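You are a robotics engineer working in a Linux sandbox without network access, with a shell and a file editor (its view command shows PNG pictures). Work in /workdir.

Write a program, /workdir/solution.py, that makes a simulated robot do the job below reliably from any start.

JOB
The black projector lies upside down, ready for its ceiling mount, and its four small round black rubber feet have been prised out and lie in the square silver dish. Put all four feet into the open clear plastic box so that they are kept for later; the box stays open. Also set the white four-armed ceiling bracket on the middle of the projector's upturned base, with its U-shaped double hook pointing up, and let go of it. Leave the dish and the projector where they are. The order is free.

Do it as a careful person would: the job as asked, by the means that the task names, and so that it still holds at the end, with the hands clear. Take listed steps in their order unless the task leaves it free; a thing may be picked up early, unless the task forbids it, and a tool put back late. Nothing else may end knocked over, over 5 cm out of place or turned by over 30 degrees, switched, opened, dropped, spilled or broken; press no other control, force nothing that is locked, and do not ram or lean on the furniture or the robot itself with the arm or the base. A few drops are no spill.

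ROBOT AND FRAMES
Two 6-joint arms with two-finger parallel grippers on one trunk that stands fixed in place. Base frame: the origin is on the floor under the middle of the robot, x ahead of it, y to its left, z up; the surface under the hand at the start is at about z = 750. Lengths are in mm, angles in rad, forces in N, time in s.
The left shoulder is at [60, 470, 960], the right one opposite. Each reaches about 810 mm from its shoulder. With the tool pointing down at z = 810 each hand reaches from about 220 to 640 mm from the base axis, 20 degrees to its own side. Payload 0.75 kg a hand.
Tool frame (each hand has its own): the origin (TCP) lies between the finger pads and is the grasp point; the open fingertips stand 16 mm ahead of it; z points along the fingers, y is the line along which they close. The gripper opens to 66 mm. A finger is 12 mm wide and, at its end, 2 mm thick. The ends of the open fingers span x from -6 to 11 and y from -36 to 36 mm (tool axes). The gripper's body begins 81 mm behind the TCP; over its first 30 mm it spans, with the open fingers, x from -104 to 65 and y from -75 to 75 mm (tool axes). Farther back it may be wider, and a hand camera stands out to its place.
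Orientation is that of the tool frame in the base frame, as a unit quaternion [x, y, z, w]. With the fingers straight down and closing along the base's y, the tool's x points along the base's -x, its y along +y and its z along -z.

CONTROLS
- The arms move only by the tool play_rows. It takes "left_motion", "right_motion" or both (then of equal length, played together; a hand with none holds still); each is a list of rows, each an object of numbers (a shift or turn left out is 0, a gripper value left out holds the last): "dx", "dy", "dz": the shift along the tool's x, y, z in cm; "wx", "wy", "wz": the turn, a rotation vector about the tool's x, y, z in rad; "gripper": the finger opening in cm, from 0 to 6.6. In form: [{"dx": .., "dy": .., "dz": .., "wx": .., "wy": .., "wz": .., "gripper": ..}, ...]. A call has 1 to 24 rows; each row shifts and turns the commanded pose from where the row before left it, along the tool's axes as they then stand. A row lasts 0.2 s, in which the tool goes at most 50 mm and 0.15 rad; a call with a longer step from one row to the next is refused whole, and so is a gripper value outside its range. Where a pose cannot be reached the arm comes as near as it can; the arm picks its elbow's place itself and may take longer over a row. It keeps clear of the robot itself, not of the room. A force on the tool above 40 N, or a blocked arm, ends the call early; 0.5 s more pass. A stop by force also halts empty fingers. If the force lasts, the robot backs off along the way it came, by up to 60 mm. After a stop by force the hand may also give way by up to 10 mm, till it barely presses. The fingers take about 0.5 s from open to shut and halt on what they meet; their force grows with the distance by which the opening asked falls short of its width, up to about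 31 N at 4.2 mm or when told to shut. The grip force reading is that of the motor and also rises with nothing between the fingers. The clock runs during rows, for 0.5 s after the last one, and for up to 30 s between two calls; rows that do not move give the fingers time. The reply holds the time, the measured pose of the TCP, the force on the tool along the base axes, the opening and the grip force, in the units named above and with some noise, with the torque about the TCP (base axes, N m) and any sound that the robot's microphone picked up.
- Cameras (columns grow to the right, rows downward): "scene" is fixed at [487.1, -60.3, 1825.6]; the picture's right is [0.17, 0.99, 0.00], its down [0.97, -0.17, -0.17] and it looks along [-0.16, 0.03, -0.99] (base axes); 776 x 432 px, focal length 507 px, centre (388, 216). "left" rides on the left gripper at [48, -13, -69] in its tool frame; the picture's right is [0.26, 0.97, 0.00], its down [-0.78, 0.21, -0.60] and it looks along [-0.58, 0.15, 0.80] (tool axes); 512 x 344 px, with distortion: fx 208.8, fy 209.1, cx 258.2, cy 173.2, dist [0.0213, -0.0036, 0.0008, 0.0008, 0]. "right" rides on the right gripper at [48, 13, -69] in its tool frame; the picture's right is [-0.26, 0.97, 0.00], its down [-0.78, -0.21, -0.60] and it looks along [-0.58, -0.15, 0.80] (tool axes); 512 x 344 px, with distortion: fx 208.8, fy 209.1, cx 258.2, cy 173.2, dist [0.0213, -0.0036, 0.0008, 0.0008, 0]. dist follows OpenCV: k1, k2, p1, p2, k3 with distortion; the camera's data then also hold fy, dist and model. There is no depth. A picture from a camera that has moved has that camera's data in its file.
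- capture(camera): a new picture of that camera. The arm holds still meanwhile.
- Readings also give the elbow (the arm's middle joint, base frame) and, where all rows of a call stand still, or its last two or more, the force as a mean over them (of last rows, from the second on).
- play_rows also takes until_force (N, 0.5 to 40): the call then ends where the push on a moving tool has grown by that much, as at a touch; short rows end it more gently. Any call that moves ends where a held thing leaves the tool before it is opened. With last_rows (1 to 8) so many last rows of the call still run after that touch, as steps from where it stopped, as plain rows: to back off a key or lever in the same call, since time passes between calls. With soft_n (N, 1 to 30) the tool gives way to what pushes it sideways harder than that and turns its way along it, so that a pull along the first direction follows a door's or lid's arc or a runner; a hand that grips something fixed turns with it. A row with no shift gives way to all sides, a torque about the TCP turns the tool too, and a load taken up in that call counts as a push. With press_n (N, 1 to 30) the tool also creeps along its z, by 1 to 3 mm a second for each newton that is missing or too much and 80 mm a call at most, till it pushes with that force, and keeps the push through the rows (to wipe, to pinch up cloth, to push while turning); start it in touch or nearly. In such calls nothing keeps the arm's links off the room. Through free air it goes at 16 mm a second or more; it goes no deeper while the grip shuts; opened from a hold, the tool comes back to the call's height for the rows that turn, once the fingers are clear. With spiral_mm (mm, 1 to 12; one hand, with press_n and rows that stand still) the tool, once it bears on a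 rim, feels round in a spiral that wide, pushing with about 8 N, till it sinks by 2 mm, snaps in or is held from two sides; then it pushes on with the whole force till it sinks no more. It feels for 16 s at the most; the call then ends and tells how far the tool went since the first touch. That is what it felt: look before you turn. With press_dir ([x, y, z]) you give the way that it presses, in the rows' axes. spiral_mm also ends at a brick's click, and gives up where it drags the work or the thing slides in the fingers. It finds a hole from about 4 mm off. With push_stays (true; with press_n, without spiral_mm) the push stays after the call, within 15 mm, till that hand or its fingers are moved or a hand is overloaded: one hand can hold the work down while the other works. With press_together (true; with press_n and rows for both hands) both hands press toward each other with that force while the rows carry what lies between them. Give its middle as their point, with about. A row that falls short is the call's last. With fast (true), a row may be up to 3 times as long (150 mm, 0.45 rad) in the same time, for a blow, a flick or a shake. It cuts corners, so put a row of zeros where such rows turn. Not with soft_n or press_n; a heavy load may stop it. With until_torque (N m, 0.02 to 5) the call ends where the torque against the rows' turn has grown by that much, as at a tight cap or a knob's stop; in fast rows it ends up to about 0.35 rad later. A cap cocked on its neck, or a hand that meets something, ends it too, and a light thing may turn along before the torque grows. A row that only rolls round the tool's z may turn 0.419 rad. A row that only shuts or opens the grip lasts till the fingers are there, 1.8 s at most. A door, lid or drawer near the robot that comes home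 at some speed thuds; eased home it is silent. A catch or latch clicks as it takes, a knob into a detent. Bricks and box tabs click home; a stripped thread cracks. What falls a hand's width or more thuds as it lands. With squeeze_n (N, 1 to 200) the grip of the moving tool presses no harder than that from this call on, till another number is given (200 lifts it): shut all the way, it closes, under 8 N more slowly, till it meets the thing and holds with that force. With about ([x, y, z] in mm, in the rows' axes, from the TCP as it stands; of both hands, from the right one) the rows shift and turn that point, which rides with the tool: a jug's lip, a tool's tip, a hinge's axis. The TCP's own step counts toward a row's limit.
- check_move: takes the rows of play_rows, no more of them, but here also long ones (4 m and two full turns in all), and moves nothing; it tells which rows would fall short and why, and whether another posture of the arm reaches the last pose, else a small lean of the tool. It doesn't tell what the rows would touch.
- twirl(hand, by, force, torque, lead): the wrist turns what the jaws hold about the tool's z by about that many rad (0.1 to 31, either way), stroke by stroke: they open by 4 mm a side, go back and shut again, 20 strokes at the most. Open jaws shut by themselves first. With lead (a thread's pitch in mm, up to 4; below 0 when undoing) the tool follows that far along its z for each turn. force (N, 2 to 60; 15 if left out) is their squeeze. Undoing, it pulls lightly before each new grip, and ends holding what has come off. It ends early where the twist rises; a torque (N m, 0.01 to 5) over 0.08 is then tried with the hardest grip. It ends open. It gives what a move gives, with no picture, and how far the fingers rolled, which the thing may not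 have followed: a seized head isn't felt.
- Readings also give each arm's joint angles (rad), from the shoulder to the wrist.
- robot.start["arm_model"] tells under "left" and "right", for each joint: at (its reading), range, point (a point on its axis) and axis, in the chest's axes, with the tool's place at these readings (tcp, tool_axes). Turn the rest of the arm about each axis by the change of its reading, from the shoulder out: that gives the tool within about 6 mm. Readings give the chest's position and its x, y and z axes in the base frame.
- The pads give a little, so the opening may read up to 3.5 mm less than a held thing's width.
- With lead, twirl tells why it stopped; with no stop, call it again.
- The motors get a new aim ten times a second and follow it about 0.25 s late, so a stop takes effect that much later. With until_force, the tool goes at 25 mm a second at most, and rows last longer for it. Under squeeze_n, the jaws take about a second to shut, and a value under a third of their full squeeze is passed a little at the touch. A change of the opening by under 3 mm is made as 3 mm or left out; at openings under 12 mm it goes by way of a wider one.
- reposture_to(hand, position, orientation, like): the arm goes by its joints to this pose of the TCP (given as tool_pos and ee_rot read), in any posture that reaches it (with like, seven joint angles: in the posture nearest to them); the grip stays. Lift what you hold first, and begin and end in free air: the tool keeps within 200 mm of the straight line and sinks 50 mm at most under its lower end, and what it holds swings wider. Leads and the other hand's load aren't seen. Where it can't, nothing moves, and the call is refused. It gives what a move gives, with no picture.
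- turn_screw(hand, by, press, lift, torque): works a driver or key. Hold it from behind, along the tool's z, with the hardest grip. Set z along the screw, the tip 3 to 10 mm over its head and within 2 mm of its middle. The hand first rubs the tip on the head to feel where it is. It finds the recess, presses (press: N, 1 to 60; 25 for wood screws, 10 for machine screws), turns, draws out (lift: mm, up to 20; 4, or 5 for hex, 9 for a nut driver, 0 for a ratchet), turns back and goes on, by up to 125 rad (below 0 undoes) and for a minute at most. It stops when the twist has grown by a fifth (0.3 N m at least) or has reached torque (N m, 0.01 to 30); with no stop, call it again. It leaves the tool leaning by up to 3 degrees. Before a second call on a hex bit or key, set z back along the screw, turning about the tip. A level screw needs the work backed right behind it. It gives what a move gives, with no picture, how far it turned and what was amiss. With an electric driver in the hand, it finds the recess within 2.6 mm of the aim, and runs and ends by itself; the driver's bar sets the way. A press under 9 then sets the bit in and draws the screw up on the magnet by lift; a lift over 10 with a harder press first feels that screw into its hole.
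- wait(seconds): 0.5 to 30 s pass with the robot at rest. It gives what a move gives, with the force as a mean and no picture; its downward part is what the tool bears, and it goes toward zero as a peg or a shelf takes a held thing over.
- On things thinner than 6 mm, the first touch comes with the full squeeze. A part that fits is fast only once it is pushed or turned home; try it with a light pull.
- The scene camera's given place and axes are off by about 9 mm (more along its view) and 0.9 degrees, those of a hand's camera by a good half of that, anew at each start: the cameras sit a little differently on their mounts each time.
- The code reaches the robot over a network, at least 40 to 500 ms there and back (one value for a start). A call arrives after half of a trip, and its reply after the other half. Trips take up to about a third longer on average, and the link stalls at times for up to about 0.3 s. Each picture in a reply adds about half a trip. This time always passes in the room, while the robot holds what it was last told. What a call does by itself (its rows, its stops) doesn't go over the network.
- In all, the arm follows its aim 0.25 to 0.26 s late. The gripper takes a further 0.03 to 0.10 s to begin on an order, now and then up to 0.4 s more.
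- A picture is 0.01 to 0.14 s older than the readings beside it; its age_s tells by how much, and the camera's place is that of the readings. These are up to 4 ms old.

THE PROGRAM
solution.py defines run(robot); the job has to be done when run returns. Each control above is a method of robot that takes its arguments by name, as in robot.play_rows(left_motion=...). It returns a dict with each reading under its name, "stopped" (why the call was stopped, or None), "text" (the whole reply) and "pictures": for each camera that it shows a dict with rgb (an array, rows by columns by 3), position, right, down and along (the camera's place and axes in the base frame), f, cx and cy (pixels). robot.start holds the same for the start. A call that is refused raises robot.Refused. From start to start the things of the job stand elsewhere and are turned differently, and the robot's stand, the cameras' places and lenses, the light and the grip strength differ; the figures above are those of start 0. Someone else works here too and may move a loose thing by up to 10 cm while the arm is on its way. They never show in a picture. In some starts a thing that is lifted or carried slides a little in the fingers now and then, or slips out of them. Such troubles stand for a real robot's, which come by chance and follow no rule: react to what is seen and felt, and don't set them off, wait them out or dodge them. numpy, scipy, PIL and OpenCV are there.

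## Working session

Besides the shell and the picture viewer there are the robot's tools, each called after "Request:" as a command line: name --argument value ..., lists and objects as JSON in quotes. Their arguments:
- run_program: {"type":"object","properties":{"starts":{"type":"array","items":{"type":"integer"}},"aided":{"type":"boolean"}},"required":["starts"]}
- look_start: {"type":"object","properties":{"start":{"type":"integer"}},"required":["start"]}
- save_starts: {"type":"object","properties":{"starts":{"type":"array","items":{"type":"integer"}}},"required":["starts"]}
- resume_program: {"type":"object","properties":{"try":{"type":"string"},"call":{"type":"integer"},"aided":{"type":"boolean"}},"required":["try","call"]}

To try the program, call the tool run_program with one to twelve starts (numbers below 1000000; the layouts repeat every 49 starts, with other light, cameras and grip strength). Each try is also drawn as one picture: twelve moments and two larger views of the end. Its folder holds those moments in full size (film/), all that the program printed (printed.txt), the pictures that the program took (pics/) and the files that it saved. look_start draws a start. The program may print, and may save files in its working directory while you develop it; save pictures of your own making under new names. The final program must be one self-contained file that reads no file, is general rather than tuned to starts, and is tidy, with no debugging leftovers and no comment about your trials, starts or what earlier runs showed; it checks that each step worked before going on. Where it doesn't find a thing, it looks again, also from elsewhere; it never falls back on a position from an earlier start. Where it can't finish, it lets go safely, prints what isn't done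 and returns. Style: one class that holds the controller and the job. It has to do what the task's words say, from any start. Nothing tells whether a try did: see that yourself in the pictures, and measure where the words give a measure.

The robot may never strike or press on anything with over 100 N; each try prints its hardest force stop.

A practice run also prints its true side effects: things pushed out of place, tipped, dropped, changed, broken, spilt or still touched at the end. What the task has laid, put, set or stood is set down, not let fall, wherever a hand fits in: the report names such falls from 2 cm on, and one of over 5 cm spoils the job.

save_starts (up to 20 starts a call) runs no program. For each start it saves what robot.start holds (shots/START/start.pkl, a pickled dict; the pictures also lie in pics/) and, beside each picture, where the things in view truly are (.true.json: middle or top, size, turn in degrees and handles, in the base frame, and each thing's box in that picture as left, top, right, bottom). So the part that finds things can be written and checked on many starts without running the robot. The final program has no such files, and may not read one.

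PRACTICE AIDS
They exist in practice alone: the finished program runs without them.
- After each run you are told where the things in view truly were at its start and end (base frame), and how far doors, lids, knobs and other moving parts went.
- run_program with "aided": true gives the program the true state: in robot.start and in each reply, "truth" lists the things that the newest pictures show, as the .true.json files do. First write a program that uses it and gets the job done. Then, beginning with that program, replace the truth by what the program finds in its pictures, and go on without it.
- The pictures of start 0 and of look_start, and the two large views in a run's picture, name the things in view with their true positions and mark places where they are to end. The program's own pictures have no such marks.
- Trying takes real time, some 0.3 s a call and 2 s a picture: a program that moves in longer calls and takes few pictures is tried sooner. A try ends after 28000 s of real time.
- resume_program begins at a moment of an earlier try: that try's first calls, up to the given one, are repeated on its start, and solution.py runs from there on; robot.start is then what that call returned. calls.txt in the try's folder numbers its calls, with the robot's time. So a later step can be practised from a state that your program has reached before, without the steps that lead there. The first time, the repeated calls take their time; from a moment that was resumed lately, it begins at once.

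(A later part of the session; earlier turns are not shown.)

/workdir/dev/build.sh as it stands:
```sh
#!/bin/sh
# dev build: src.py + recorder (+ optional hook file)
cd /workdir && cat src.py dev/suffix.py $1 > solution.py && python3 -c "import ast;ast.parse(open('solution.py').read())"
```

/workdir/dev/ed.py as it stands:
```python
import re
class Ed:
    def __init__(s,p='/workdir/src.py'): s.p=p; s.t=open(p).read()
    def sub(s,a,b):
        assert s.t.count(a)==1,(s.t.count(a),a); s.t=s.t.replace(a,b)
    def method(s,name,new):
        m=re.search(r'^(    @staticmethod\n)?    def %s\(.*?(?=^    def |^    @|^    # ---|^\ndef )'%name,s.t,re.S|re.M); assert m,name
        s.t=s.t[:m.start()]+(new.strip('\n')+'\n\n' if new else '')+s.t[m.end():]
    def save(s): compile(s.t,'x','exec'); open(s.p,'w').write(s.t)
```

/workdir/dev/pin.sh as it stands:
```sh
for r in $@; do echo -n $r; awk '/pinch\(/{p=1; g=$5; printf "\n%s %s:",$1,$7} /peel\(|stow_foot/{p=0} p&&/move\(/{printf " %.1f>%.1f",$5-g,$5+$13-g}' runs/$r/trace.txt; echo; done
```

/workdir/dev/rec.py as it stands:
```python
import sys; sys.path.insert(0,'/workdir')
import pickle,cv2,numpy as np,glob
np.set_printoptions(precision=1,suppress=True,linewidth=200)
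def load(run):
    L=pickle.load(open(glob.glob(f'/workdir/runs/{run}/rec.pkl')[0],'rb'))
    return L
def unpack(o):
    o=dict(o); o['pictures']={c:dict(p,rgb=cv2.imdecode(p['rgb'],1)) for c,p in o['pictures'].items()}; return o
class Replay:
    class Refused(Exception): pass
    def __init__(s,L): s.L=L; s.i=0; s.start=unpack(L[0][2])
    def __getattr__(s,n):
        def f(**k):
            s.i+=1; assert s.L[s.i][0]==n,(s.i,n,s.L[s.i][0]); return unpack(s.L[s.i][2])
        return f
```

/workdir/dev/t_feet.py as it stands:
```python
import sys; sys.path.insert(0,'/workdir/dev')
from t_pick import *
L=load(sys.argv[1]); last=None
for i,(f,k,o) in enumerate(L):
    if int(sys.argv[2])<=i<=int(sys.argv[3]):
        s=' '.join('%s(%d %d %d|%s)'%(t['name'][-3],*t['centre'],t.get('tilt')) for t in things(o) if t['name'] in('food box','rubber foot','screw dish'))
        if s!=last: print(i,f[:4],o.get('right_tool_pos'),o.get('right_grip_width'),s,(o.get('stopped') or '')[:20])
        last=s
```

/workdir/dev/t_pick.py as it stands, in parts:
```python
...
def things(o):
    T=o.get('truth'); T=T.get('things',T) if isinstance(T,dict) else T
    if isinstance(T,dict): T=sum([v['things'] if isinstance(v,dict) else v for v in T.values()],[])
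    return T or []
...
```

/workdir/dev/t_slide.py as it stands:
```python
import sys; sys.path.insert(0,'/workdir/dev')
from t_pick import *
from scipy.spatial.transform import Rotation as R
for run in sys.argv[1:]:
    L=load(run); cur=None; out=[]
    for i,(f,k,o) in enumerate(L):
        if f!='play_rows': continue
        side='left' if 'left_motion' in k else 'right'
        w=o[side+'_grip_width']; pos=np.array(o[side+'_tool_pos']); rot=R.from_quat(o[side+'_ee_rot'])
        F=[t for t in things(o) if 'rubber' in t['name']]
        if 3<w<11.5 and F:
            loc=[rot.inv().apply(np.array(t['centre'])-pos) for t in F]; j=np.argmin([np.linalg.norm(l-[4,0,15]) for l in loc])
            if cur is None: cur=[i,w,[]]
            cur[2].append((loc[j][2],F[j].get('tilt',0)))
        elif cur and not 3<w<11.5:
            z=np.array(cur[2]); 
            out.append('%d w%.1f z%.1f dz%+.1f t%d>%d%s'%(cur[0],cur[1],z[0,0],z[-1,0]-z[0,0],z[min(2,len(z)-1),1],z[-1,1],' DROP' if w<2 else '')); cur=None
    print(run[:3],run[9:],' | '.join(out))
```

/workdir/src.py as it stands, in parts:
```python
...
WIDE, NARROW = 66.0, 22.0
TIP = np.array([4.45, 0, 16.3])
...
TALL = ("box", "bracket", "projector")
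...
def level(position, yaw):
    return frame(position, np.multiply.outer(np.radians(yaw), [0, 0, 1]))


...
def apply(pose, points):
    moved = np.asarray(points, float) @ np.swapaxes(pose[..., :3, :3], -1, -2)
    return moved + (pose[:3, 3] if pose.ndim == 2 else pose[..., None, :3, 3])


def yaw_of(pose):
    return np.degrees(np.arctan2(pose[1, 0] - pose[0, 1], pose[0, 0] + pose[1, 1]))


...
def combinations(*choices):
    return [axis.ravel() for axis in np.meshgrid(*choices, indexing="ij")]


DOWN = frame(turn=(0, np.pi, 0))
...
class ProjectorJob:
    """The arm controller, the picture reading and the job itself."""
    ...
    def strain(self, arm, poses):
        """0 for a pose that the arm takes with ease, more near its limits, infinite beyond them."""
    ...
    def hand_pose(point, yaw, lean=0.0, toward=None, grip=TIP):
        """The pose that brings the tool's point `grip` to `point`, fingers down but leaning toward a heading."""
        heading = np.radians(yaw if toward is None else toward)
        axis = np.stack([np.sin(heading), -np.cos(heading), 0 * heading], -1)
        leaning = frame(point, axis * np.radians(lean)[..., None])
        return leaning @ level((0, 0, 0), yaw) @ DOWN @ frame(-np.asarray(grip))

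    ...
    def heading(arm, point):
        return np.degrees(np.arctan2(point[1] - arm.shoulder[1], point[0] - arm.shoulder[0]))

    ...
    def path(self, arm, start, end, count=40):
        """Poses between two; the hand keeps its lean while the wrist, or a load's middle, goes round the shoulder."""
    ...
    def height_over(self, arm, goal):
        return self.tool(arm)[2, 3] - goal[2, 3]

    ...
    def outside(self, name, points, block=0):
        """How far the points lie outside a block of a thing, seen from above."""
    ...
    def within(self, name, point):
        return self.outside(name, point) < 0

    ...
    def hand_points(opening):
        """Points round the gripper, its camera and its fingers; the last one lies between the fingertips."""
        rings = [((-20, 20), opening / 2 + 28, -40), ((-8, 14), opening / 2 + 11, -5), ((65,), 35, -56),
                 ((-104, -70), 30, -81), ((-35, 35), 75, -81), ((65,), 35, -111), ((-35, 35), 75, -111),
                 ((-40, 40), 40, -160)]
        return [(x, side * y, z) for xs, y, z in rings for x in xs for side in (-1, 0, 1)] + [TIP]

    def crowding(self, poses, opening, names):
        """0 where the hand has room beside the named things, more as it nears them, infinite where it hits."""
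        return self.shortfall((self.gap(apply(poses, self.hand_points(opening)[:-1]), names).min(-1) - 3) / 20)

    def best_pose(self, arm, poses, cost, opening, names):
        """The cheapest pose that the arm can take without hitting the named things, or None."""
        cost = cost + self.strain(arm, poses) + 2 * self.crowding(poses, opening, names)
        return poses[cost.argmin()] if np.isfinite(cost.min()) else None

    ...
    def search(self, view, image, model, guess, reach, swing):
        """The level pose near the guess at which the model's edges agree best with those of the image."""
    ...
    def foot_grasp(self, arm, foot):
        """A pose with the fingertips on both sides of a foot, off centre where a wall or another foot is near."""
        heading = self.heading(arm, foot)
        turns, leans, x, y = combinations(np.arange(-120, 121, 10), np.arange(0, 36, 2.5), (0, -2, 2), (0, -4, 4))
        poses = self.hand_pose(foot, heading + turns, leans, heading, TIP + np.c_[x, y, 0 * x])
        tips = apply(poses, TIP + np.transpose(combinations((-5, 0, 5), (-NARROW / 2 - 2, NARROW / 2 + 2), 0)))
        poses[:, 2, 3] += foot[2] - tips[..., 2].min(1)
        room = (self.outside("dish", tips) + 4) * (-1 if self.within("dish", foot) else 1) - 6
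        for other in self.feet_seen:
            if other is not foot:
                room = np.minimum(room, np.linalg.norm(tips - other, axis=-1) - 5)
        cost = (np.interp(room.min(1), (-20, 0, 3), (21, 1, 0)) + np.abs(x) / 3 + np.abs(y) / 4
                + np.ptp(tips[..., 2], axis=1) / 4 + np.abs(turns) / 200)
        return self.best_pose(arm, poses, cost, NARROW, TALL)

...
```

```bash
cd /workdir && cat > /tmp/g.py <<'E'
import sys; sys.path.insert(0,'/workdir/dev')
from t_pick import *
import src; from src import *
for run in ('040_start200','040_start168','039_start165'):
    L=load(run); J=ProjectorJob(Replay(L))
    import re
    for l in open(f'/workdir/runs/{run}/trace.txt'):
        m=re.search(r'learn\(viewS, (\w+)\) -> None now <(\S+) (\S+) (\S+) y(\S+) ',l)
        if m and m[1] not in J.things: J.things[m[1]]=level([float(m[i]) for i in (2,3,4)],float(m[5]))
    arm=J.arms[0]
    for d in ((18,18),(-18,18),(-18,-18)):
        foot=J.things['dish'][:3,3]+[*d,4]; heading=J.heading(arm,foot); s=''
        for lean in (0,5,7.5,10,12.5,15,20):
            turns,tw=combinations(np.arange(-120,121,10),(0,))
            poses=J.hand_pose(foot,heading+turns,lean+0*turns,heading+tw)
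            gap=J.gap(apply(poses,J.hand_points(NARROW)[:-1]),TALL).min(-1); st=J.strain(arm,poses); j=np.argmax(np.where(st<.5,gap-abs(turns)/10,-99))
            s+=' | %g: t%d gap %.0f (t0 %.0f)'%(lean,turns[j],gap[j],gap[12])
        print(run[-3:],d,s)
E
python /tmp/g.py
```

```text
200 (18, 18)  | 0: t-50 gap 3 (t0 -15) | 5: t-30 gap 9 (t0 -6) | 7.5: t-30 gap 12 (t0 -1) | 10: t-40 gap 15 (t0 3) | 12.5: t-40 gap 18 (t0 6) | 15: t-40 gap 20 (t0 10) | 20: t-50 gap 26 (t0 17)
200 (-18, 18)  | 0: t-50 gap 3 (t0 -15) | 5: t-30 gap 9 (t0 -6) | 7.5: t-30 gap 12 (t0 -1) | 10: t-40 gap 15 (t0 3) | 12.5: t-40 gap 18 (t0 6) | 15: t-50 gap 21 (t0 10) | 20: t-50 gap 26 (t0 17)
200 (-18, -18)  | 0: t-60 gap 25 (t0 3) | 5: t-60 gap 33 (t0 12) | 7.5: t-60 gap 37 (t0 17) | 10: t-60 gap 41 (t0 21) | 12.5: t-60 gap 45 (t0 24) | 15: t-60 gap 45 (t0 28) | 20: t-20 gap 42 (t0 35)
168 (18, 18)  | 0: t-70 gap 9 (t0 -6) | 5: t-70 gap 18 (t0 2) | 7.5: t-70 gap 22 (t0 7) | 10: t-70 gap 27 (t0 11) | 12.5: t-70 gap 31 (t0 16) | 15: t-70 gap 36 (t0 21) | 20: t-70 gap 46 (t0 32)
168 (-18, 18)  | 0: t-70 gap 15 (t0 1) | 5: t-70 gap 23 (t0 9) | 7.5: t-70 gap 28 (t0 14) | 10: t-70 gap 32 (t0 19) | 12.5: t-70 gap 37 (t0 24) | 15: t-70 gap 42 (t0 28) | 20: t-70 gap 52 (t0 35)
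168 (-18, -18)  | 0: t-70 gap 51 (t0 15) | 5: t-70 gap 59 (t0 24) | 7.5: t-70 gap 64 (t0 28) | 10: t-70 gap 68 (t0 33) | 12.5: t-70 gap 73 (t0 38) | 15: t-70 gap 74 (t0 43) | 20: t-40 gap 77 (t0 53)
165 (18, 18)  | 0: t-70 gap 18 (t0 3) | 5: t-70 gap 26 (t0 11) | 7.5: t-70 gap 30 (t0 16) | 10: t-70 gap 35 (t0 21) | 12.5: t-70 gap 40 (t0 24) | 15: t-70 gap 44 (t0 28) | 20: t-70 gap 54 (t0 35)
165 (-18, 18)  | 0: t-80 gap 25 (t0 3) | 5: t-80 gap 34 (t0 12) | 7.5: t-80 gap 38 (t0 17) | 10: t-80 gap 43 (t0 21) | 12.5: t-80 gap 48 (t0 24) | 15: t-80 gap 52 (t0 28) | 20: t-80 gap 62 (t0 35)
165 (-18, -18)  | 0: t-70 gap 60 (t0 25) | 5: t-70 gap 68 (t0 34) | 7.5: t-70 gap 73 (t0 38) | 10: t-70 gap 77 (t0 43) | 12.5: t-70 gap 82 (t0 48) | 15: t-70 gap 87 (t0 53) | 20: t110 gap 97 (t0 63)
```

```bash
cd /workdir && grep -n "np.ptp(tips" src.py && sed -i 's|np.ptp(tips\[..., 2\], axis=1) / 4|np.ptp(tips[..., 2], axis=1) / 1.8|' src.py && cat > /tmp/g.py <<'E'
import sys; sys.path.insert(0,'/workdir/dev')
from t_pick import *
import src; from src import *
for run in ('040_start200','040_start168','039_start165','040_start224'):
    L=load(run); J=ProjectorJob(Replay(L))
    import re
    for l in open(f'/workdir/runs/{run}/trace.txt'):
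        m=re.search(r'learn\(viewS, (\w+)\) -> None now <(\S+) (\S+) (\S+) y(\S+) ',l)
        if m and m[1] not in J.things: J.things[m[1]]=level([float(m[i]) for i in (2,3,4)],float(m[5]))
    arm=J.arms[0]; s=''
    J.feet_seen=[J.things['dish'][:3,3]+[*d,4] for d in ((18,18),(-18,18),(-18,-18),(18,-18))]
    for foot in J.feet_seen:
        g=J.foot_grasp(arm,foot)
        s+=' | yaw %.0f lean %.1f gap %.0f'%(yaw_of(g@DOWN),np.degrees(np.arccos(-g[2,2]-1e-9)),J.gap(apply(g,J.hand_points(NARROW)[:-1]),TALL).min())
    print(run[-3:],s)
E
python /tmp/g.py; sh dev/build.sh
```

```text
825:                + np.ptp(tips[..., 2], axis=1) / 4 + np.abs(turns) / 200)
200  | yaw 60 lean 17.5 gap 15 | yaw 63 lean 17.5 gap 15 | yaw 2 lean 0.0 gap 25 | yaw 8 lean 0.0 gap 21
168  | yaw -60 lean 0.0 gap 13 | yaw -7 lean 0.0 gap 15 | yaw 41 lean 0.0 gap 23 | yaw 28 lean 0.0 gap 29
165  | yaw -10 lean 0.0 gap 18 | yaw -7 lean 0.0 gap 24 | yaw 61 lean 0.0 gap 25 | yaw 48 lean 0.0 gap 20
224  | yaw 59 lean 0.0 gap 49 | yaw 62 lean 0.0 gap 62 | yaw 60 lean 0.0 gap 95 | yaw 57 lean 0.0 gap 77
```

```bash
cd /workdir && cat > /tmp/e.py <<'E'
import sys; sys.path.insert(0,'/workdir/dev')
from ed import Ed
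e=Ed()
e.method('foot_grasp','''    def foot_grasp(self, arm, foot):
        """A pose with the fingertips low on both sides of a foot, off centre where a wall or another foot is near."""
        heading = self.heading(arm, foot)
        turns, leans, x, y = combinations(np.arange(-110, 111, 10), np.arange(0, 36, 2.5), (0, -2, 2), (0, -4, 4))
        poses = self.hand_pose(foot, heading + turns, leans, heading, TIP + np.c_[x, y, 0 * x])
        tips = apply(poses, TIP + np.transpose(combinations((-5, 0, 5), (-NARROW / 2 - 2, NARROW / 2 + 2), 0)))
        room = (self.outside("dish", tips) + 4) * (-1 if self.within("dish", foot) else 1) - 6
        for other in self.feet_seen:
            if other is not foot:
                room = np.minimum(room, np.linalg.norm(tips - other, axis=-1) - 5)
        rise = foot[2] - tips[..., 2].min(1)
        poses[:, 2, 3] += rise
        cost = (np.interp(room.min(1), (-20, 0, 3), (21, 1, 0)) + np.abs(x) / 3 + np.abs(y) / 4 + 1.3 * rise
                + np.abs(turns) / 200)
        return self.best_pose(arm, poses, cost, NARROW, TALL)
''')
e.sub('''for above in (0.8, 0.1, -0.6, -1.3, -2.0):''','for above in np.arange(0.5, -2.5, -0.7):')
e.sub('self.height_over(arm, floor) < 1.2','self.height_over(arm, floor) < 0.9')
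e.save()
E
python /tmp/e.py && python /tmp/g.py && sh dev/build.sh
```

```text
200  | yaw 10 lean 0.0 gap 3 | yaw 63 lean 20.0 gap 18 | yaw 2 lean 0.0 gap 25 | yaw 8 lean 0.0 gap 21
168  | yaw -10 lean 0.0 gap 9 | yaw -7 lean 0.0 gap 15 | yaw 41 lean 0.0 gap 23 | yaw 28 lean 0.0 gap 29
165  | yaw -10 lean 0.0 gap 18 | yaw -7 lean 0.0 gap 24 | yaw 61 lean 0.0 gap 25 | yaw 48 lean 0.0 gap 20
224  | yaw 59 lean 0.0 gap 49 | yaw 62 lean 0.0 gap 62 | yaw 60 lean 0.0 gap 95 | yaw 57 lean 0.0 gap 77
```

Request:
run_program --starts '[200,249,168,217,214,204]' --aided true

```text
start 200: the program ran to its end; ended at 283 s after 150 calls; force stops 0; side effects: none; picture: runs/041_start200/film.png
truly, at the start (base frame, mm): rubber foot middle [312.0, 18.0, 756.0], turned -90.0 degrees; food box middle [307.0, -223.0, 780.0], turned 163.0 degrees; rubber foot middle [312.0, -18.0, 756.0], turned -90.0 degrees; rubber foot middle [348.0, 18.0, 756.0], turned -90.0 degrees; rubber foot middle [348.0, -18.0, 756.0], turned -90.0 degrees; ceiling bracket middle [560.0, -100.0, 775.0], turned -90.0 degrees; projector middle [340.0, 236.0, 810.0], turned -90.0 degrees; screw dish middle [330.0, 0.0, 756.0], turned -90.0 degrees; tilt foot middle [244.0, 220.0, 857.0], turned -90.0 degrees; focus ring middle [195.0, 154.0, 822.0], turned to 20.0 degrees (shut 0.0, open 120.0); lens cap middle [185.0, 154.0, 822.0], turned -90.0 degrees; lid middle [380.0, -550.0, 763.0], turned -90.0 degrees; first bracket arm middle [481.0, -85.0, 767.0], slid to 0.0 (shut -46.0, open 24.0); second bracket arm middle [544.0, -17.0, 767.0], slid to -0.0 (shut -48.0, open 22.0); dust filter middle [369.0, 379.0, 817.0], turned -90.0 degrees; first arm pivot middle [502.0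, -97.0, 774.0], turned to 0.0 degrees (shut -60.0, open 40.0)
truly, at the end (base frame, mm): food box middle [307.0, -223.0, 780.0], turned 163.0 degrees; ceiling bracket middle [349.0, 235.0, 889.0], turned 47.0 degrees; projector middle [340.0, 236.0, 810.0], turned -90.0 degrees; screw dish middle [330.0, 6.0, 756.0], turned -91.0 degrees; lid middle [380.0, -550.0, 763.0], turned -90.0 degrees; dust filter middle [369.0, 379.0, 817.0], turned -90.0 degrees; third bracket arm middle [305.0, 289.0, 884.0], slid to -0.0 (shut -34.0, open 36.0); third arm pivot middle [309.0, 277.0, 891.0], turned to 0.3 degrees (shut -60.0, open 40.0); fourth bracket arm middle [393.0, 306.0, 878.0], slid to -0.0 (shut -48.0, open 22.0); fourth arm pivot middle [388.0, 281.0, 885.0], turned to 0.3 degrees (shut -60.0, open 40.0); bracket yoke middle [349.0, 235.0, 906.0], turned to -0.0 degrees (shut 0.0, open 360.0); tilt foot middle [244.0, 220.0, 857.0], turned -90.0 degrees
truly, parts that move: focus ring turns from 0 (shut) to 120 (open) degrees: 20 at the start, 20 to 20 on the way, 20 at the end; first bracket arm slides from -46 (shut) to 24 (open) mm: 0 at the start, 0 to 0 on the way, -0 at the end; second bracket arm slides from -48 (shut) to 22 (open) mm: -0 at the start, -0 to -0 on the way, 0 at the end; first arm pivot turns from -60 (shut) to 40 (open) degrees: 0 at the start, -2.2 to 0 on the way, -2.1 at the end; second arm pivot turns from -60 (shut) to 40 (open) degrees: 0 at the start, -0.2 to 0.6 on the way, 0.6 at the end; bracket yoke turns from 0 (shut) to 360 (open) degrees: 0 at the start, -0.1 to 0.3 on the way, -0 at the end; fourth arm pivot turns from -60 (shut) to 40 (open) degrees: -0 at the start, -0 to 0.6 on the way, 0.3 at the end; fourth bracket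 arm slides from -48 (shut) to 22 (open) mm: 0 at the start, 0 to 0 on the way, -0 at the end
calls 151 seated True cpu 18 feet 4

start 249: the program ran to its end; ended at 338 s after 148 calls; force stops 0; side effects: none; picture: runs/041_start249/film.png
truly, at the start (base frame, mm): rubber foot middle [312.0, 18.0, 756.0], turned -90.0 degrees; food box middle [307.0, -223.0, 780.0], turned 163.0 degrees; rubber foot middle [312.0, -18.0, 756.0], turned -90.0 degrees; rubber foot middle [348.0, 18.0, 756.0], turned -90.0 degrees; rubber foot middle [348.0, -18.0, 756.0], turned -90.0 degrees; ceiling bracket middle [560.0, -100.0, 775.0], turned -90.0 degrees; projector middle [340.0, 236.0, 810.0], turned -90.0 degrees; screw dish middle [330.0, 0.0, 756.0], turned -90.0 degrees; tilt foot middle [244.0, 220.0, 857.0], turned -90.0 degrees; focus ring middle [195.0, 154.0, 822.0], turned to 20.0 degrees (shut 0.0, open 120.0); lens cap middle [185.0, 154.0, 822.0], turned -90.0 degrees; lid middle [380.0, -550.0, 763.0], turned -90.0 degrees; video lead plug middle [620.0, -520.0, 755.0], turned 0.0 degrees; tin lid middle [685.0, -405.0, 770.0], turned -90.0 degrees; dust filter middle [369.0, 379.0, 817.0], turned -90.0 degrees; spares tin middle [685.0, -405.0, 761.0], turned -90.0 degrees
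truly, at the end (base frame, mm): rubber foot middle [315.0, -227.0, 757.0], turned -81.0 degrees; food box middle [307.0, -223.0, 780.0], turned 163.0 degrees; ceiling bracket middle [352.0, 236.0, 889.0], turned 46.0 degrees; projector middle [340.0, 236.0, 810.0], turned -90.0 degrees; screw dish middle [331.0, 10.0, 756.0], turned -90.0 degrees; lid middle [380.0, -550.0, 763.0], turned -90.0 degrees; dust filter middle [369.0, 379.0, 817.0], turned -90.0 degrees; third bracket arm middle [309.0, 290.0, 884.0], slid to 0.0 (shut -34.0, open 36.0); third arm pivot middle [313.0, 279.0, 890.0], turned to 0.1 degrees (shut -60.0, open 40.0); fourth bracket arm middle [398.0, 306.0, 878.0], slid to -0.0 (shut -48.0, open 22.0); fourth arm pivot middle [392.0, 282.0, 885.0], turned to 0.9 degrees (shut -60.0, open 40.0); bracket yoke middle [353.0, 236.0, 906.0], turned to 0.3 degrees (shut 0.0, open 360.0); tilt foot middle [244.0, 220.0, 857.0], turned -90.0 degrees
truly, parts that move: focus ring turns from 0 (shut) to 120 (open) degrees: 20 at the start, 20 to 20 on the way, 20 at the end; first bracket arm slides from -46 (shut) to 24 (open) mm: 0 at the start, 0 to 0 on the way, -0 at the end; second bracket arm slides from -48 (shut) to 22 (open) mm: -0 at the start, -0 to -0 on the way, 0 at the end; second arm pivot turns from -60 (shut) to 40 (open) degrees: 0 at the start, -0.3 to 0.7 on the way, 0.3 at the end; bracket yoke turns from 0 (shut) to 360 (open) degrees: 0 at the start, -0.9 to 0.4 on the way, 0.3 at the end; fourth arm pivot turns from -60 (shut) to 40 (open) degrees: -0 at the start, -0 to 0.9 on the way, 0.9 at the end; first arm pivot turns from -60 (shut) to 40 (open) degrees: 0 at the start, -3.1 to 0 on the way, -2.2 at the end; fourth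 bracket arm slides from -48 (shut) to 22 (open) mm: 0 at the start, 0 to 0 on the way, -0 at the end
calls 149 seated True cpu 21 feet 4

start 168: the program ran to its end; ended at 310 s after 149 calls; force stops 0; side effects: none; picture: runs/041_start168/film.png
truly, at the start (base frame, mm): rubber foot middle [312.0, 18.0, 756.0], turned -90.0 degrees; food box middle [398.0, -246.0, 780.0], turned -4.0 degrees; rubber foot middle [312.0, -18.0, 756.0], turned -90.0 degrees; rubber foot middle [348.0, 18.0, 756.0], turned -90.0 degrees; rubber foot middle [348.0, -18.0, 756.0], turned -90.0 degrees; ceiling bracket middle [560.0, -100.0, 775.0], turned -90.0 degrees; projector middle [377.0, 256.0, 810.0], turned -101.0 degrees; screw dish middle [330.0, 0.0, 756.0], turned -90.0 degrees; tilt foot middle [279.0, 259.0, 857.0], turned -101.0 degrees; focus ring middle [218.0, 204.0, 822.0], turned to 20.0 degrees (shut 0.0, open 120.0); lens cap middle [208.0, 206.0, 822.0], turned -101.0 degrees; dust filter middle [433.0, 390.0, 817.0], turned -101.0 degrees; first bracket arm middle [481.0, -85.0, 767.0], slid to 0.0 (shut -46.0, open 24.0); first arm pivot middle [502.0, -97.0, 774.0], turned to 0.0 degrees (shut -60.0, open 40.0); bracket yoke middle [560.0, -100.0, 792.0], turned to 0.0 degrees (shut 0.0, open 360.0); fourth arm pivot middle [563.0, -161.0, 774.0], turned to -0.0 degrees (shut -60.0, open 40.0)
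truly, at the end (base frame, mm): rubber foot middle [373.0, -246.0, 757.0], turned 5.0 degrees; food box middle [398.0, -246.0, 780.0], turned -4.0 degrees; ceiling bracket middle [393.0, 254.0, 889.0], turned 36.0 degrees; projector middle [377.0, 256.0, 810.0], turned -101.0 degrees; screw dish middle [331.0, 2.0, 756.0], turned -90.0 degrees; lid middle [380.0, -550.0, 763.0], turned -90.0 degrees; third bracket arm middle [360.0, 315.0, 884.0], slid to -0.1 (shut -34.0, open 36.0); third arm pivot middle [362.0, 303.0, 890.0], turned to -0.1 degrees (shut -60.0, open 40.0); dust filter middle [433.0, 390.0, 817.0], turned -101.0 degrees; fourth bracket arm middle [450.0, 315.0, 878.0], slid to 0.0 (shut -48.0, open 22.0); fourth arm pivot middle [440.0, 291.0, 885.0], turned to 0.1 degrees (shut -60.0, open 40.0); tilt foot middle [279.0, 259.0, 857.0], turned -101.0 degrees; bracket yoke middle [393.0, 253.0, 906.0], turned to -0.4 degrees (shut 0.0, open 360.0); second arm pivot middle [345.0, 216.0, 890.0], turned to 0.3 degrees (shut -60.0, open 40.0)
truly, parts that move: focus ring turns from 0 (shut) to 120 (open) degrees: 20 at the start, 20 to 20 on the way, 20 at the end; first bracket arm slides from -46 (shut) to 24 (open) mm: 0 at the start, 0 to 0 on the way, -0 at the end; first arm pivot turns from -60 (shut) to 40 (open) degrees: 0 at the start, -1.1 to 0.1 on the way, -1.1 at the end; bracket yoke turns from 0 (shut) to 360 (open) degrees: 0 at the start, -0.4 to 0.1 on the way, -0.4 at the end; fourth arm pivot turns from -60 (shut) to 40 (open) degrees: -0 at the start, -0 to 0.4 on the way, 0.1 at the end; second bracket arm slides from -48 (shut) to 22 (open) mm: -0 at the start, -0 to -0 on the way, 0 at the end; second arm pivot turns from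 -60 (shut) to 40 (open) degrees: 0 at the start, -0.2 to 0.3 on the way, 0.3 at the end; fourth bracket arm slides from -48 (shut) to 22 (open) mm: 0 at the start, 0 to 0 on the way, 0 at the end
calls 150 seated True cpu 20 feet 4

start 217: the program ran to its end; ended at 336 s after 144 calls; force stops 0; side effects: none; picture: runs/041_start217/film.png
truly, at the start (base frame, mm): rubber foot middle [312.0, 18.0, 756.0], turned -90.0 degrees; food box middle [398.0, -246.0, 780.0], turned -4.0 degrees; rubber foot middle [312.0, -18.0, 756.0], turned -90.0 degrees; rubber foot middle [348.0, 18.0, 756.0], turned -90.0 degrees; rubber foot middle [348.0, -18.0, 756.0], turned -90.0 degrees; ceiling bracket middle [560.0, -100.0, 775.0], turned -90.0 degrees; projector middle [376.0, 256.0, 810.0], turned -101.0 degrees; screw dish middle [330.0, 0.0, 756.0], turned -90.0 degrees; tilt foot middle [279.0, 259.0, 857.0], turned -101.0 degrees; focus ring middle [218.0, 204.0, 822.0], turned to 20.0 degrees (shut 0.0, open 120.0); lens cap middle [208.0, 206.0, 822.0], turned -101.0 degrees; first bracket arm middle [481.0, -85.0, 767.0], slid to 0.0 (shut -46.0, open 24.0); second bracket arm middle [544.0, -17.0, 767.0], slid to -0.0 (shut -48.0, open 22.0); dust filter middle [433.0, 390.0, 817.0], turned -101.0 degrees; first arm pivot middle [502.0, -97.0, 774.0], turned to 0.0 degrees (shut -60.0, open 40.0); second arm pivot middle [557.0, -39.0, 774.0], turned to 0.0 degrees (shut -60.0, open 40.0)
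truly, at the end (base frame, mm): food box middle [398.0, -246.0, 780.0], turned -4.0 degrees; ceiling bracket middle [395.0, 253.0, 893.0], turned 34.0 degrees; projector middle [376.0, 256.0, 810.0], turned -101.0 degrees; screw dish middle [331.0, 2.0, 756.0], turned -90.0 degrees; lid middle [380.0, -550.0, 763.0], turned -90.0 degrees; third bracket arm middle [363.0, 315.0, 886.0], slid to -0.0 (shut -34.0, open 36.0); third arm pivot middle [365.0, 303.0, 892.0], turned to 2.8 degrees (shut -60.0, open 40.0); dust filter middle [433.0, 390.0, 817.0], turned -101.0 degrees; fourth bracket arm middle [454.0, 312.0, 886.0], slid to -0.0 (shut -48.0, open 22.0); fourth arm pivot middle [443.0, 289.0, 892.0], turned to -0.0 degrees (shut -60.0, open 40.0); tilt foot middle [279.0, 259.0, 857.0], turned -101.0 degrees; bracket yoke middle [394.0, 253.0, 910.0], turned to 0.5 degrees (shut 0.0, open 360.0); second arm pivot middle [346.0, 216.0, 892.0], turned to 0.8 degrees (shut -60.0, open 40.0)
truly, parts that move: focus ring turns from 0 (shut) to 120 (open) degrees: 20 at the start, 20 to 20 on the way, 20 at the end; first bracket arm slides from -46 (shut) to 24 (open) mm: 0 at the start, 0 to 0 on the way, 0 at the end; second bracket arm slides from -48 (shut) to 22 (open) mm: -0 at the start, -0 to -0 on the way, 0 at the end; first arm pivot turns from -60 (shut) to 40 (open) degrees: 0 at the start, -0.8 to 0.7 on the way, -0.4 at the end; second arm pivot turns from -60 (shut) to 40 (open) degrees: 0 at the start, -0.2 to 0.8 on the way, 0.8 at the end; bracket yoke turns from 0 (shut) to 360 (open) degrees: 0 at the start, -0.6 to 0.6 on the way, 0.5 at the end; fourth bracket arm slides from -48 (shut) to 22 (open) mm: 0 at the start, 0 to 0 on the way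, -0 at the end; third arm pivot turns from -60 (shut) to 40 (open) degrees: -0 at the start, -0.1 to 2.8 on the way, 2.8 at the end
calls 145 seated True cpu 19 feet 4

start 214: the program ran to its end; ended at 354 s after 171 calls; force stops 0; side effects: none; picture: runs/041_start214/film.png
truly, at the start (base frame, mm): rubber foot middle [312.0, 18.0, 756.0], turned -90.0 degrees; food box middle [431.0, -279.0, 780.0], turned -179.0 degrees; rubber foot middle [312.0, -18.0, 756.0], turned -90.0 degrees; rubber foot middle [348.0, 18.0, 756.0], turned -90.0 degrees; rubber foot middle [348.0, -18.0, 756.0], turned -90.0 degrees; ceiling bracket middle [560.0, -100.0, 775.0], turned -90.0 degrees; projector middle [451.0, 248.0, 810.0], turned -103.0 degrees; screw dish middle [330.0, 0.0, 756.0], turned -90.0 degrees; tilt foot middle [354.0, 255.0, 857.0], turned -103.0 degrees; focus ring middle [291.0, 202.0, 822.0], turned to 20.0 degrees (shut 0.0, open 120.0); lens cap middle [281.0, 204.0, 822.0], turned -103.0 degrees; first bracket arm middle [481.0, -85.0, 767.0], slid to 0.0 (shut -46.0, open 24.0); second bracket arm middle [544.0, -17.0, 767.0], slid to -0.0 (shut -48.0, open 22.0); first arm pivot middle [502.0, -97.0, 774.0], turned to 0.0 degrees (shut -60.0, open 40.0); second arm pivot middle [557.0, -39.0, 774.0], turned to 0.0 degrees (shut -60.0, open 40.0); bracket yoke middle [560.0, -99.0, 792.0], turned to 0.0 degrees (shut 0.0, open 360.0)
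truly, at the end (base frame, mm): food box middle [431.0, -279.0, 780.0], turned -179.0 degrees; rubber foot middle [423.0, -287.0, 757.0], turned -52.0 degrees; ceiling bracket middle [466.0, 245.0, 889.0], turned 34.0 degrees; projector middle [451.0, 248.0, 810.0], turned -103.0 degrees; screw dish middle [336.0, -1.0, 756.0], turned -94.0 degrees; lid middle [380.0, -550.0, 763.0], turned -90.0 degrees; third bracket arm middle [435.0, 307.0, 884.0], slid to 0.1 (shut -34.0, open 36.0); third arm pivot middle [437.0, 295.0, 890.0], turned to 1.0 degrees (shut -60.0, open 40.0); dust filter middle [512.0, 380.0, 817.0], turned -103.0 degrees; tilt foot middle [354.0, 255.0, 857.0], turned -103.0 degrees; fourth bracket arm middle [526.0, 304.0, 878.0], slid to -0.0 (shut -48.0, open 22.0); bracket yoke middle [467.0, 245.0, 906.0], turned to -0.2 degrees (shut 0.0, open 360.0)
truly, parts that move: focus ring turns from 0 (shut) to 120 (open) degrees: 20 at the start, 20 to 20 on the way, 20 at the end; first bracket arm slides from -46 (shut) to 24 (open) mm: 0 at the start, 0 to 0 on the way, -0 at the end; second bracket arm slides from -48 (shut) to 22 (open) mm: -0 at the start, -0 to -0 on the way, 0 at the end; first arm pivot turns from -60 (shut) to 40 (open) degrees: 0 at the start, -1.5 to 0 on the way, -0.8 at the end; second arm pivot turns from -60 (shut) to 40 (open) degrees: 0 at the start, -0.2 to 0.5 on the way, 0.5 at the end; bracket yoke turns from 0 (shut) to 360 (open) degrees: 0 at the start, -0.2 to 0.2 on the way, -0.2 at the end; fourth bracket arm slides from -48 (shut) to 22 (open) mm: 0 at the start, 0 to 0 on the way, -0 at the end; fourth arm pivot turns from -60 (shut) to 40 (open) degrees: -0 at the start, -0 to 0.3 on the way, 0.1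 at the end
calls 172 seated True cpu 20 feet 4

start 204: the program ran to its end; ended at 316 s after 146 calls; force stops 0; side effects: none; picture: runs/041_start204/film.png
truly, at the start (base frame, mm): rubber foot middle [312.0, -32.0, 756.0], turned -90.0 degrees; food box middle [329.0, -345.0, 780.0], turned 132.0 degrees; rubber foot middle [312.0, -68.0, 756.0], turned -90.0 degrees; rubber foot middle [348.0, -32.0, 756.0], turned -90.0 degrees; rubber foot middle [348.0, -68.0, 756.0], turned -90.0 degrees; ceiling bracket middle [560.0, -150.0, 775.0], turned -90.0 degrees; projector middle [409.0, 244.0, 810.0], turned -87.0 degrees; screw dish middle [330.0, -50.0, 756.0], turned -90.0 degrees; focus ring middle [267.0, 156.0, 822.0], turned to 20.0 degrees (shut 0.0, open 120.0); lens cap middle [257.0, 156.0, 822.0], turned -87.0 degrees; tilt foot middle [314.0, 224.0, 857.0], turned -87.0 degrees; first bracket arm middle [481.0, -135.0, 767.0], slid to 0.0 (shut -46.0, open 24.0); first arm pivot middle [502.0, -147.0, 774.0], turned to 0.0 degrees (shut -60.0, open 40.0); bracket yoke middle [560.0, -149.0, 792.0], turned to 0.0 degrees (shut 0.0, open 360.0); fourth arm pivot middle [563.0, -210.0, 774.0], turned to -0.0 degrees (shut -60.0, open 40.0); fourth bracket arm middle [576.0, -233.0, 767.0], slid to 0.0 (shut -48.0, open 22.0)
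truly, at the end (base frame, mm): food box middle [329.0, -345.0, 780.0], turned 132.0 degrees; ceiling bracket middle [418.0, 246.0, 889.0], turned 50.0 degrees; projector middle [409.0, 244.0, 810.0], turned -87.0 degrees; screw dish middle [327.0, -50.0, 756.0], turned -90.0 degrees; lid middle [380.0, -600.0, 763.0], turned -90.0 degrees; dust filter middle [432.0, 387.0, 817.0], turned -87.0 degrees; third bracket arm middle [371.0, 298.0, 884.0], slid to -0.1 (shut -34.0, open 36.0); third arm pivot middle [376.0, 286.0, 891.0], turned to -0.6 degrees (shut -60.0, open 40.0); fourth bracket arm middle [459.0, 319.0, 878.0], slid to -0.0 (shut -48.0, open 22.0); fourth arm pivot middle [454.0, 294.0, 885.0], turned to -0.2 degrees (shut -60.0, open 40.0); bracket yoke middle [418.0, 246.0, 906.0], turned to -0.5 degrees (shut 0.0, open 360.0); tilt foot middle [314.0, 224.0, 857.0], turned -87.0 degrees
truly, parts that move: focus ring turns from 0 (shut) to 120 (open) degrees: 20 at the start, 20 to 20 on the way, 20 at the end; first bracket arm slides from -46 (shut) to 24 (open) mm: 0 at the start, 0 to 0 on the way, 0 at the end; first arm pivot turns from -60 (shut) to 40 (open) degrees: 0 at the start, -0.6 to 0.4 on the way, -0.6 at the end; bracket yoke turns from 0 (shut) to 360 (open) degrees: 0 at the start, -0.7 to 0.4 on the way, -0.5 at the end; fourth arm pivot turns from -60 (shut) to 40 (open) degrees: -0 at the start, -0.2 to -0 on the way, -0.2 at the end; fourth bracket arm slides from -48 (shut) to 22 (open) mm: 0 at the start, 0 to 0 on the way, -0 at the end; second bracket arm slides from -48 (shut) to 22 (open) mm: -0 at the start, -0 to -0 on the way, 0 at the end; second arm pivot turns from -60 (shut) to 40 (open) degrees: 0 at the start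, 0 to 0.7 on the way, 0.7 at the end
calls 147 seated True cpu 22 feet 4
```

```bash
cd /workdir && python dev/t_slide.py $(ls runs | grep -E '^041'); sh dev/pin.sh 041_start200 041_start249 041_start214; grep -n "pick_foot" runs/041_start214/trace.txt | cut -c1-100
```

```text
041 168 16 w9.0 z13.0 dz+2.0 t1>1 | 38 w8.9 z11.9 dz+1.4 t1>1 | 60 w9.0 z12.1 dz+1.4 t0>1 | 85 w9.0 z11.9 dz+3.0 t0>1
041 200 16 w9.0 z12.9 dz+1.0 t7>20 | 38 w9.0 z12.4 dz+0.6 t0>0 | 63 w9.0 z13.3 dz+0.5 t7>20 | 86 w9.0 z11.7 dz+1.0 t1>1
041 204 16 w9.0 z12.4 dz+1.6 t0>1 | 40 w8.8 z12.2 dz+1.2 t1>0 | 64 w9.0 z11.9 dz+1.5 t0>1 | 86 w9.0 z12.9 dz+1.8 t2>2
041 214 16 w9.0 z12.9 dz+0.9 t0>1 | 39 w9.0 z14.2 dz+0.9 t1>1 | 65 w9.0 z14.8 dz-0.2 t0>8 | 86 w9.0 z13.1 dz+0.5 t0>0 | 108 w9.0 z12.8 dz+0.6 t1>1
041 217 16 w8.8 z11.9 dz+1.5 t0>1 | 38 w8.8 z11.7 dz+3.9 t0>1 | 62 w8.8 z12.1 dz+1.5 t1>1 | 84 w8.8 z12.7 dz+1.3 t1>1
041 249 17 w8.8 z13.5 dz+1.4 t7>20 | 39 w8.8 z12.0 dz+1.1 t1>0 | 64 w8.8 z14.4 dz+1.0 t6>20 | 86 w8.8 z12.2 dz+1.6 t0>1
041_start200
10 t20.0>): 10.0>9.4 0.5>1.3 -1.0>0.6 -2.6>0.9 -4.1>0.5 1.0>0.9
32 t0.0>): 10.0>10.5 0.5>2.2 -1.0>0.8 -2.5>0.3 -3.9>0.3 0.8>0.8
54 t20.0>): 10.0>10.0 10.0>12.4 10.0>9.3 0.5>0.4 -1.0>0.8 -2.5>-0.3 -4.0>0.5 0.2>1.2 -0.5>0.4
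79 t0.0>): 10.0>11.8 0.5>1.9 -0.9>-0.1 -2.4>0.6 -3.8>-0.5 0.1>0.6 -0.6>0.1
041_start249
10 t20.0>): 10.0>10.1 0.5>2.5 -1.0>1.0 -2.6>0.3 -4.1>0.9 0.9>2.3 0.2>0.8
33 t0.0>): 10.0>11.7 0.5>0.7 -1.0>0.6 -2.5>0.6 -3.9>0.7 1.2>0.4
55 t20.0>): 10.0>10.3 10.0>10.3 10.0>10.6 0.5>1.6 -1.0>1.5 -2.5>0.0 -4.0>0.1 0.5>1.0 -0.2>0.6
80 t0.0>): 10.0>10.2 0.5>0.8 -0.9>0.3 -2.4>0.2 -3.8>0.3 0.7>0.2
041_start214
10 t0.0>): 10.0>10.1 0.5>1.9 -1.1>2.1 -2.6>1.3 -4.2>2.7 1.8>1.3
33 t0.0>): 10.0>7.7 0.5>2.0 -1.0>2.0 -2.5>1.2 -4.0>1.7 1.7>1.7
59 t0.0>): 10.0>11.4 0.5>1.3 -1.0>2.3 -2.4>1.3 -3.9>0.9 1.5>1.3
80 t0.0>): 10.0>8.1 0.5>1.7 -1.0>1.1 -2.4>1.7 -3.9>0.6 1.1>1.1
102 t0.0>): 10.0>10.0 0.5>1.3 -0.9>1.1 -2.4>0.5 -3.8>0.6 1.0>0.2
21:  8  pick_foot(R, [350.8, 14.6, 754.0]) -> True
63: 31  pick_foot(R, [353.8, -20.9, 754.0]) -> True
105: 53  pick_foot(R, [318.7, 16.0, 754.0]) -> False
117: 57  pick_foot(R, [344.0, -25.4, 754.0]) -> False
156: 78  pick_foot(R, [343.1, -24.2, 754.0]) -> True
198:100  pick_foot(R, [320.4, -17.9, 754.0]) -> True
```

```bash
cd /workdir && sed -n 100,157p runs/041_start214/trace.txt | sed 's/lag .*\]\]//' | grep -v "     move\|learn" | cut -c1-150; python dev/t_feet.py 041_start214 50 76 | cut -c1-190
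```

```text
 51  inspect(R, dish, (-10, 0, 100), 59.3, 66.0) -> viewR
 51   move(R, <332.1 -11.0 861.5 y59.3 t0.0>) -> None err [-0.6, -0.2, 3.8] rot 0.2  g 65.9
 53   match(viewR, dish, <337.2 -2.4 750.0 y-0.4 t0.0>, 20, 10) -> fit(<337.1 -1.7 750.2 y-0.4 t0.3> 0.96/0.96)
 53  feet_in(viewR, [337.0, -2.0, 750.0], 60) -> ([318.7, 16.0, 754.0], [318.7, -20.2, 754.0])
 53  pick_foot(R, [318.7, 16.0, 754.0]) -> False
 53   move(R, <323.1 15.4 792.3 y-8.0 t0.0>) -> None err [-1.5, 0.0, -0.8] rot 0.4  g 21.4
 54   settle(R, <323.1 15.4 792.3 y-8.0 t0.0>, 4.0) -> None
 55   match(viewR, dish, <337.0 -2.0 750.0 y-0.4 t0.0>, 20, 10) -> fit(<337.7 -2.1 750.2 y-0.2 t0.0> 0.46/0.46)
 55   feet_in(viewR, [319.2, 16.0, 754.0], 110) -> ()
 55 stow_foot() -> False
 55  inspect(R, dish, (-10, 0, 100), 59.3, 66.0) -> viewR
 55   move(R, <332.4 -10.6 861.5 y59.3 t0.0>) -> None err [-2.3, 0.5, 0.5] rot 0.1  g 65.9
 57   match(viewR, dish, <337.5 -2.0 750.0 y-0.3 t0.0>, 20, 10) -> fit(<336.8 -1.9 750.1 y-0.5 t0.3> 0.95/0.95)
 57  feet_in(viewR, [337.0, -1.8, 750.0], 60) -> ([344.0, -25.4, 754.0], [318.2, -20.0, 754.0])
 57  pick_foot(R, [344.0, -25.4, 754.0]) -> False
 57   move(R, <345.0 -21.1 792.3 y77.4 t0.0>) -> None err [-1.3, 0.8, -1.0] rot 0.2  g 21.8
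 58   settle(R, <345.0 -21.1 792.3 y77.4 t0.0>, 4.0) -> None
 59   match(viewR, dish, <337.0 -1.8 750.0 y-0.5 t0.0>, 20, 10) -> fit(<337.3 -1.1 749.5 y-0.6 t0.3> 0.49/0.52)
 59   feet_in(viewR, [344.4, -24.8, 754.0], 110) -> ([344.4, -24.8, 754.0], [319.3, -19.4, 754.0])
 59   pinch(R, <345.4 -20.5 770.3 y77.4 t0.0>) -> None
 59    settle(R, <345.4 -20.5 780.3 y77.4 t0.0>, 1.6) -> None
 60    touch_down(R, <345.4 -20.5 770.3 y77.4 t0.0>, 0.5, 0.0, 4) -> <345.4 -20.5 771.3 y77.4 t0.0>
 64    move(R, <345.4 -20.5 771.8 y77.4 t0.0>) -> None err [-0.3, -0.6, -0.2] rot 0.2  g 21.8
 65    grip(R, 0) -> 9.0
 66   peel(R, 2) -> False
 66    move(R, <342.6 -20.4 769.4 y77.4 t9.1>) -> None err [2.1, 3.0, 4.0] rot 0.8  g 9.0
 67    move(R, <346.6 -21.6 806.6 y57.3 t0.2>) -> None err [-0.1, 0.4, 0.3] rot 0.2  g 9.0
 69    match(viewR, dish, <337.4 -1.1 750.0 y-0.5 t0.0>, 9, 5) -> fit(<335.5 8.1 750.3 y-20.8 t0.2> 0.40/0.54)
 69    match(viewR, dish, <345.9 0.1 785.3 y-20.5 t0.2>, 9, 5) -> fit(<344.5 -1.6 784.6 y-20.7 t0.3> 0.45/0.45)
 69   peel(R, 4) -> True
 69    move(R, <342.6 -20.4 767.4 y77.4 t9.1>) -> None err [3.1, 2.5, 4.7] rot 0.8  g 9.0
 70    move(R, <346.6 -21.6 806.6 y57.3 t0.2>) -> None err [-0.5, -0.3, -0.8] rot 0.2  g 9.0
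 72    match(viewR, dish, <337.4 -1.1 750.0 y-0.5 t0.0>, 9, 5) -> fit(<340.4 -1.9 750.0 y-6.2 t0.2> 0.56/0.57)
 72    match(viewR, dish, <345.6 -0.6 784.1 y-20.5 t0.2>, 9, 5) -> fit(<344.7 -4.5 783.9 y-6.3 t0.1> 0.29/0.46)
 72  free_hand(R) -> None
 72   lower(R, <345.1 -21.0 773.6 y77.4 t0.2>) -> None
 72    move(R, <345.1 -21.0 789.6 y77.4 t0.2>) -> None err [-0.1, -0.6, 0.3] rot 0.2  g 9.0
 73    move(R, <345.1 -21.0 773.6 y77.4 t0.2>) -> None err [0.5, 0.5, 0.4] rot 0.2  g 9.0
 74   let_go(R) -> None
 74    grip(R, 18.0) -> 17.9
 75    move(R, <345.6 -20.6 849.0 y77.4 t0.0>) -> None err [0.0, 0.0, 0.9] rot 0.2  g 17.9
 76 stow_foot() -> False
 76  inspect(R, dish, (-10, 0, 100), 59.4, 66.0) -> viewR
 76   move(R, <332.3 -9.7 861.5 y59.4 t0.0>) -> None err [0.1, -0.8, 1.5] rot 0.2  g 65.9
 78   match(viewR, dish, <337.4 -1.1 750.0 y-0.5 t0.0>, 20, 10) -> fit(<340.1 -2.2 750.1 y-6.1 t0.3> 0.95/0.95)
 78  feet_in(viewR, [340.1, -2.1, 750.0], 60) -> ([343.1, -24.2, 754.0], [319.8, -18.3, 754.0])
 78  pick_foot(R, [343.1, -24.2, 754.0]) -> True
 78   move(R, <345.5 -20.4 792.3 y57.6 t0.0>) -> None err [0.9, -0.7, -1.1] rot 0.1  g 22.1
50 play [404.1, -278.3, 852.2] 17.9 o(312 19 756|0) b(431 -279 780|0) o(312 -17 756|0) o(455 -284 757|0) o(406 -279 757|0) i(330 1 756|0) 
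53 play [316.1, 14.1, 790.6] 21.4 o(338 -22 756|0) b(431 -279 780|0) o(312 -17 756|0) o(455 -284 757|0) o(406 -279 757|0) i(330 1 756|0) 
63 play [340.8, -19.8, 769.5] 21.8 o(338 -22 756|0) b(431 -279 780|0) o(313 -17 756|0) o(455 -284 757|0) o(406 -279 757|0) i(331 1 756|0) 
65 play [339.7, -21.7, 771.7] 9.0 o(337 -22 757|0) b(431 -279 780|0) o(313 -17 756|0) o(455 -284 757|0) o(406 -279 757|0) i(331 1 756|0) 
66 play [339.1, -20.3, 770.8] 9.0 o(338 -20 757|9) b(431 -279 780|0) o(313 -17 756|0) o(455 -284 757|0) o(406 -279 757|0) i(331 1 756|0) 
67 play [341.2, -23.1, 805.1] 9.0 o(338 -22 790|0) b(431 -279 780|0) o(314 -10 790|0) o(455 -284 757|0) o(406 -279 757|0) i(337 0 790|0) 
69 play [340.0, -20.3, 769.9] 9.0 o(339 -20 756|1) b(431 -279 780|0) o(314 -16 756|0) o(455 -284 757|0) o(406 -279 757|0) i(334 0 756|0) 
70 play [340.4, -23.5, 804.1] 9.0 o(337 -23 790|8) b(431 -279 780|0) o(314 -16 756|0) o(455 -284 757|0) o(406 -279 757|0) i(334 0 756|0) 
72 play [339.0, -23.1, 788.3] 9.0 o(337 -23 774|8) b(431 -279 780|0) o(314 -16 756|0) o(455 -284 757|0) o(406 -279 757|0) i(334 0 756|0) 
73 play [339.9, -22.1, 772.5] 9.0 o(337 -22 758|8) b(431 -279 780|0) o(314 -16 756|0) o(455 -284 757|0) o(406 -279 757|0) i(334 0 756|0) 
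74 play [340.0, -22.2, 772.5] 17.9 o(337 -22 757|0) b(431 -279 780|0) o(314 -16 756|0) o(455 -284 757|0) o(406 -279 757|0) i(334 0 756|0) 
```

```bash
cd /workdir && cat > /tmp/e.py <<'E'
import sys; sys.path.insert(0,'/workdir/dev')
from ed import Ed
e=Ed()
e.sub('''                + np.abs(turns) / 200)
''','''                + np.abs(turns) / 200 + 3 * self.crowding(poses, NARROW, TALL) ** 2)
''')
e.save()
E
python /tmp/e.py && python /tmp/g.py && cp src.py dev/src_v9.py; awk 'length>120' src.py; python -m pyflakes src.py 2>&1 | head; python - <<'E'
import re,ast
s=open('/workdir/src.py').read()
t=ast.parse(s)
names=[n.name for n in ast.walk(t) if isinstance(n,ast.FunctionDef)]+[x.id for n in t.body if isinstance(n,ast.Assign) for x in ast.walk(n.targets[0]) if isinstance(x,ast.Name)]
print('unused',[n for n in names if len(re.findall(r'\b'+n+r'\b',s))<2])
print([l.strip() for l in s.split('\n') if re.search(r'open\(|print\(|truth|pickle|imwrite|\btrial|earlier run',l)])
print(len(s.split('\n')))
E
cp src.py solution.py
```

```text
200  | yaw 60 lean 20.0 gap 18 | yaw 63 lean 20.0 gap 18 | yaw 2 lean 0.0 gap 25 | yaw 8 lean 0.0 gap 21
168  | yaw 60 lean 12.5 gap 16 | yaw -7 lean 0.0 gap 15 | yaw 41 lean 0.0 gap 23 | yaw 28 lean 0.0 gap 29
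165  | yaw -10 lean 0.0 gap 18 | yaw -7 lean 0.0 gap 24 | yaw 61 lean 0.0 gap 25 | yaw 48 lean 0.0 gap 20
224  | yaw 59 lean 0.0 gap 49 | yaw 62 lean 0.0 gap 62 | yaw 60 lean 0.0 gap 95 | yaw 57 lean 0.0 gap 77
python3.13: No module named pyflakes
unused ['__init__']
['print(f"{step.__name__} was cut short: {trouble}")', 'print(f"Not done: only {self.feet_in_box} of {FEET} rubber feet were seen in the box.")', 'print("Not done: the bracket was not seen on the middle of the projector.")']
1188
```

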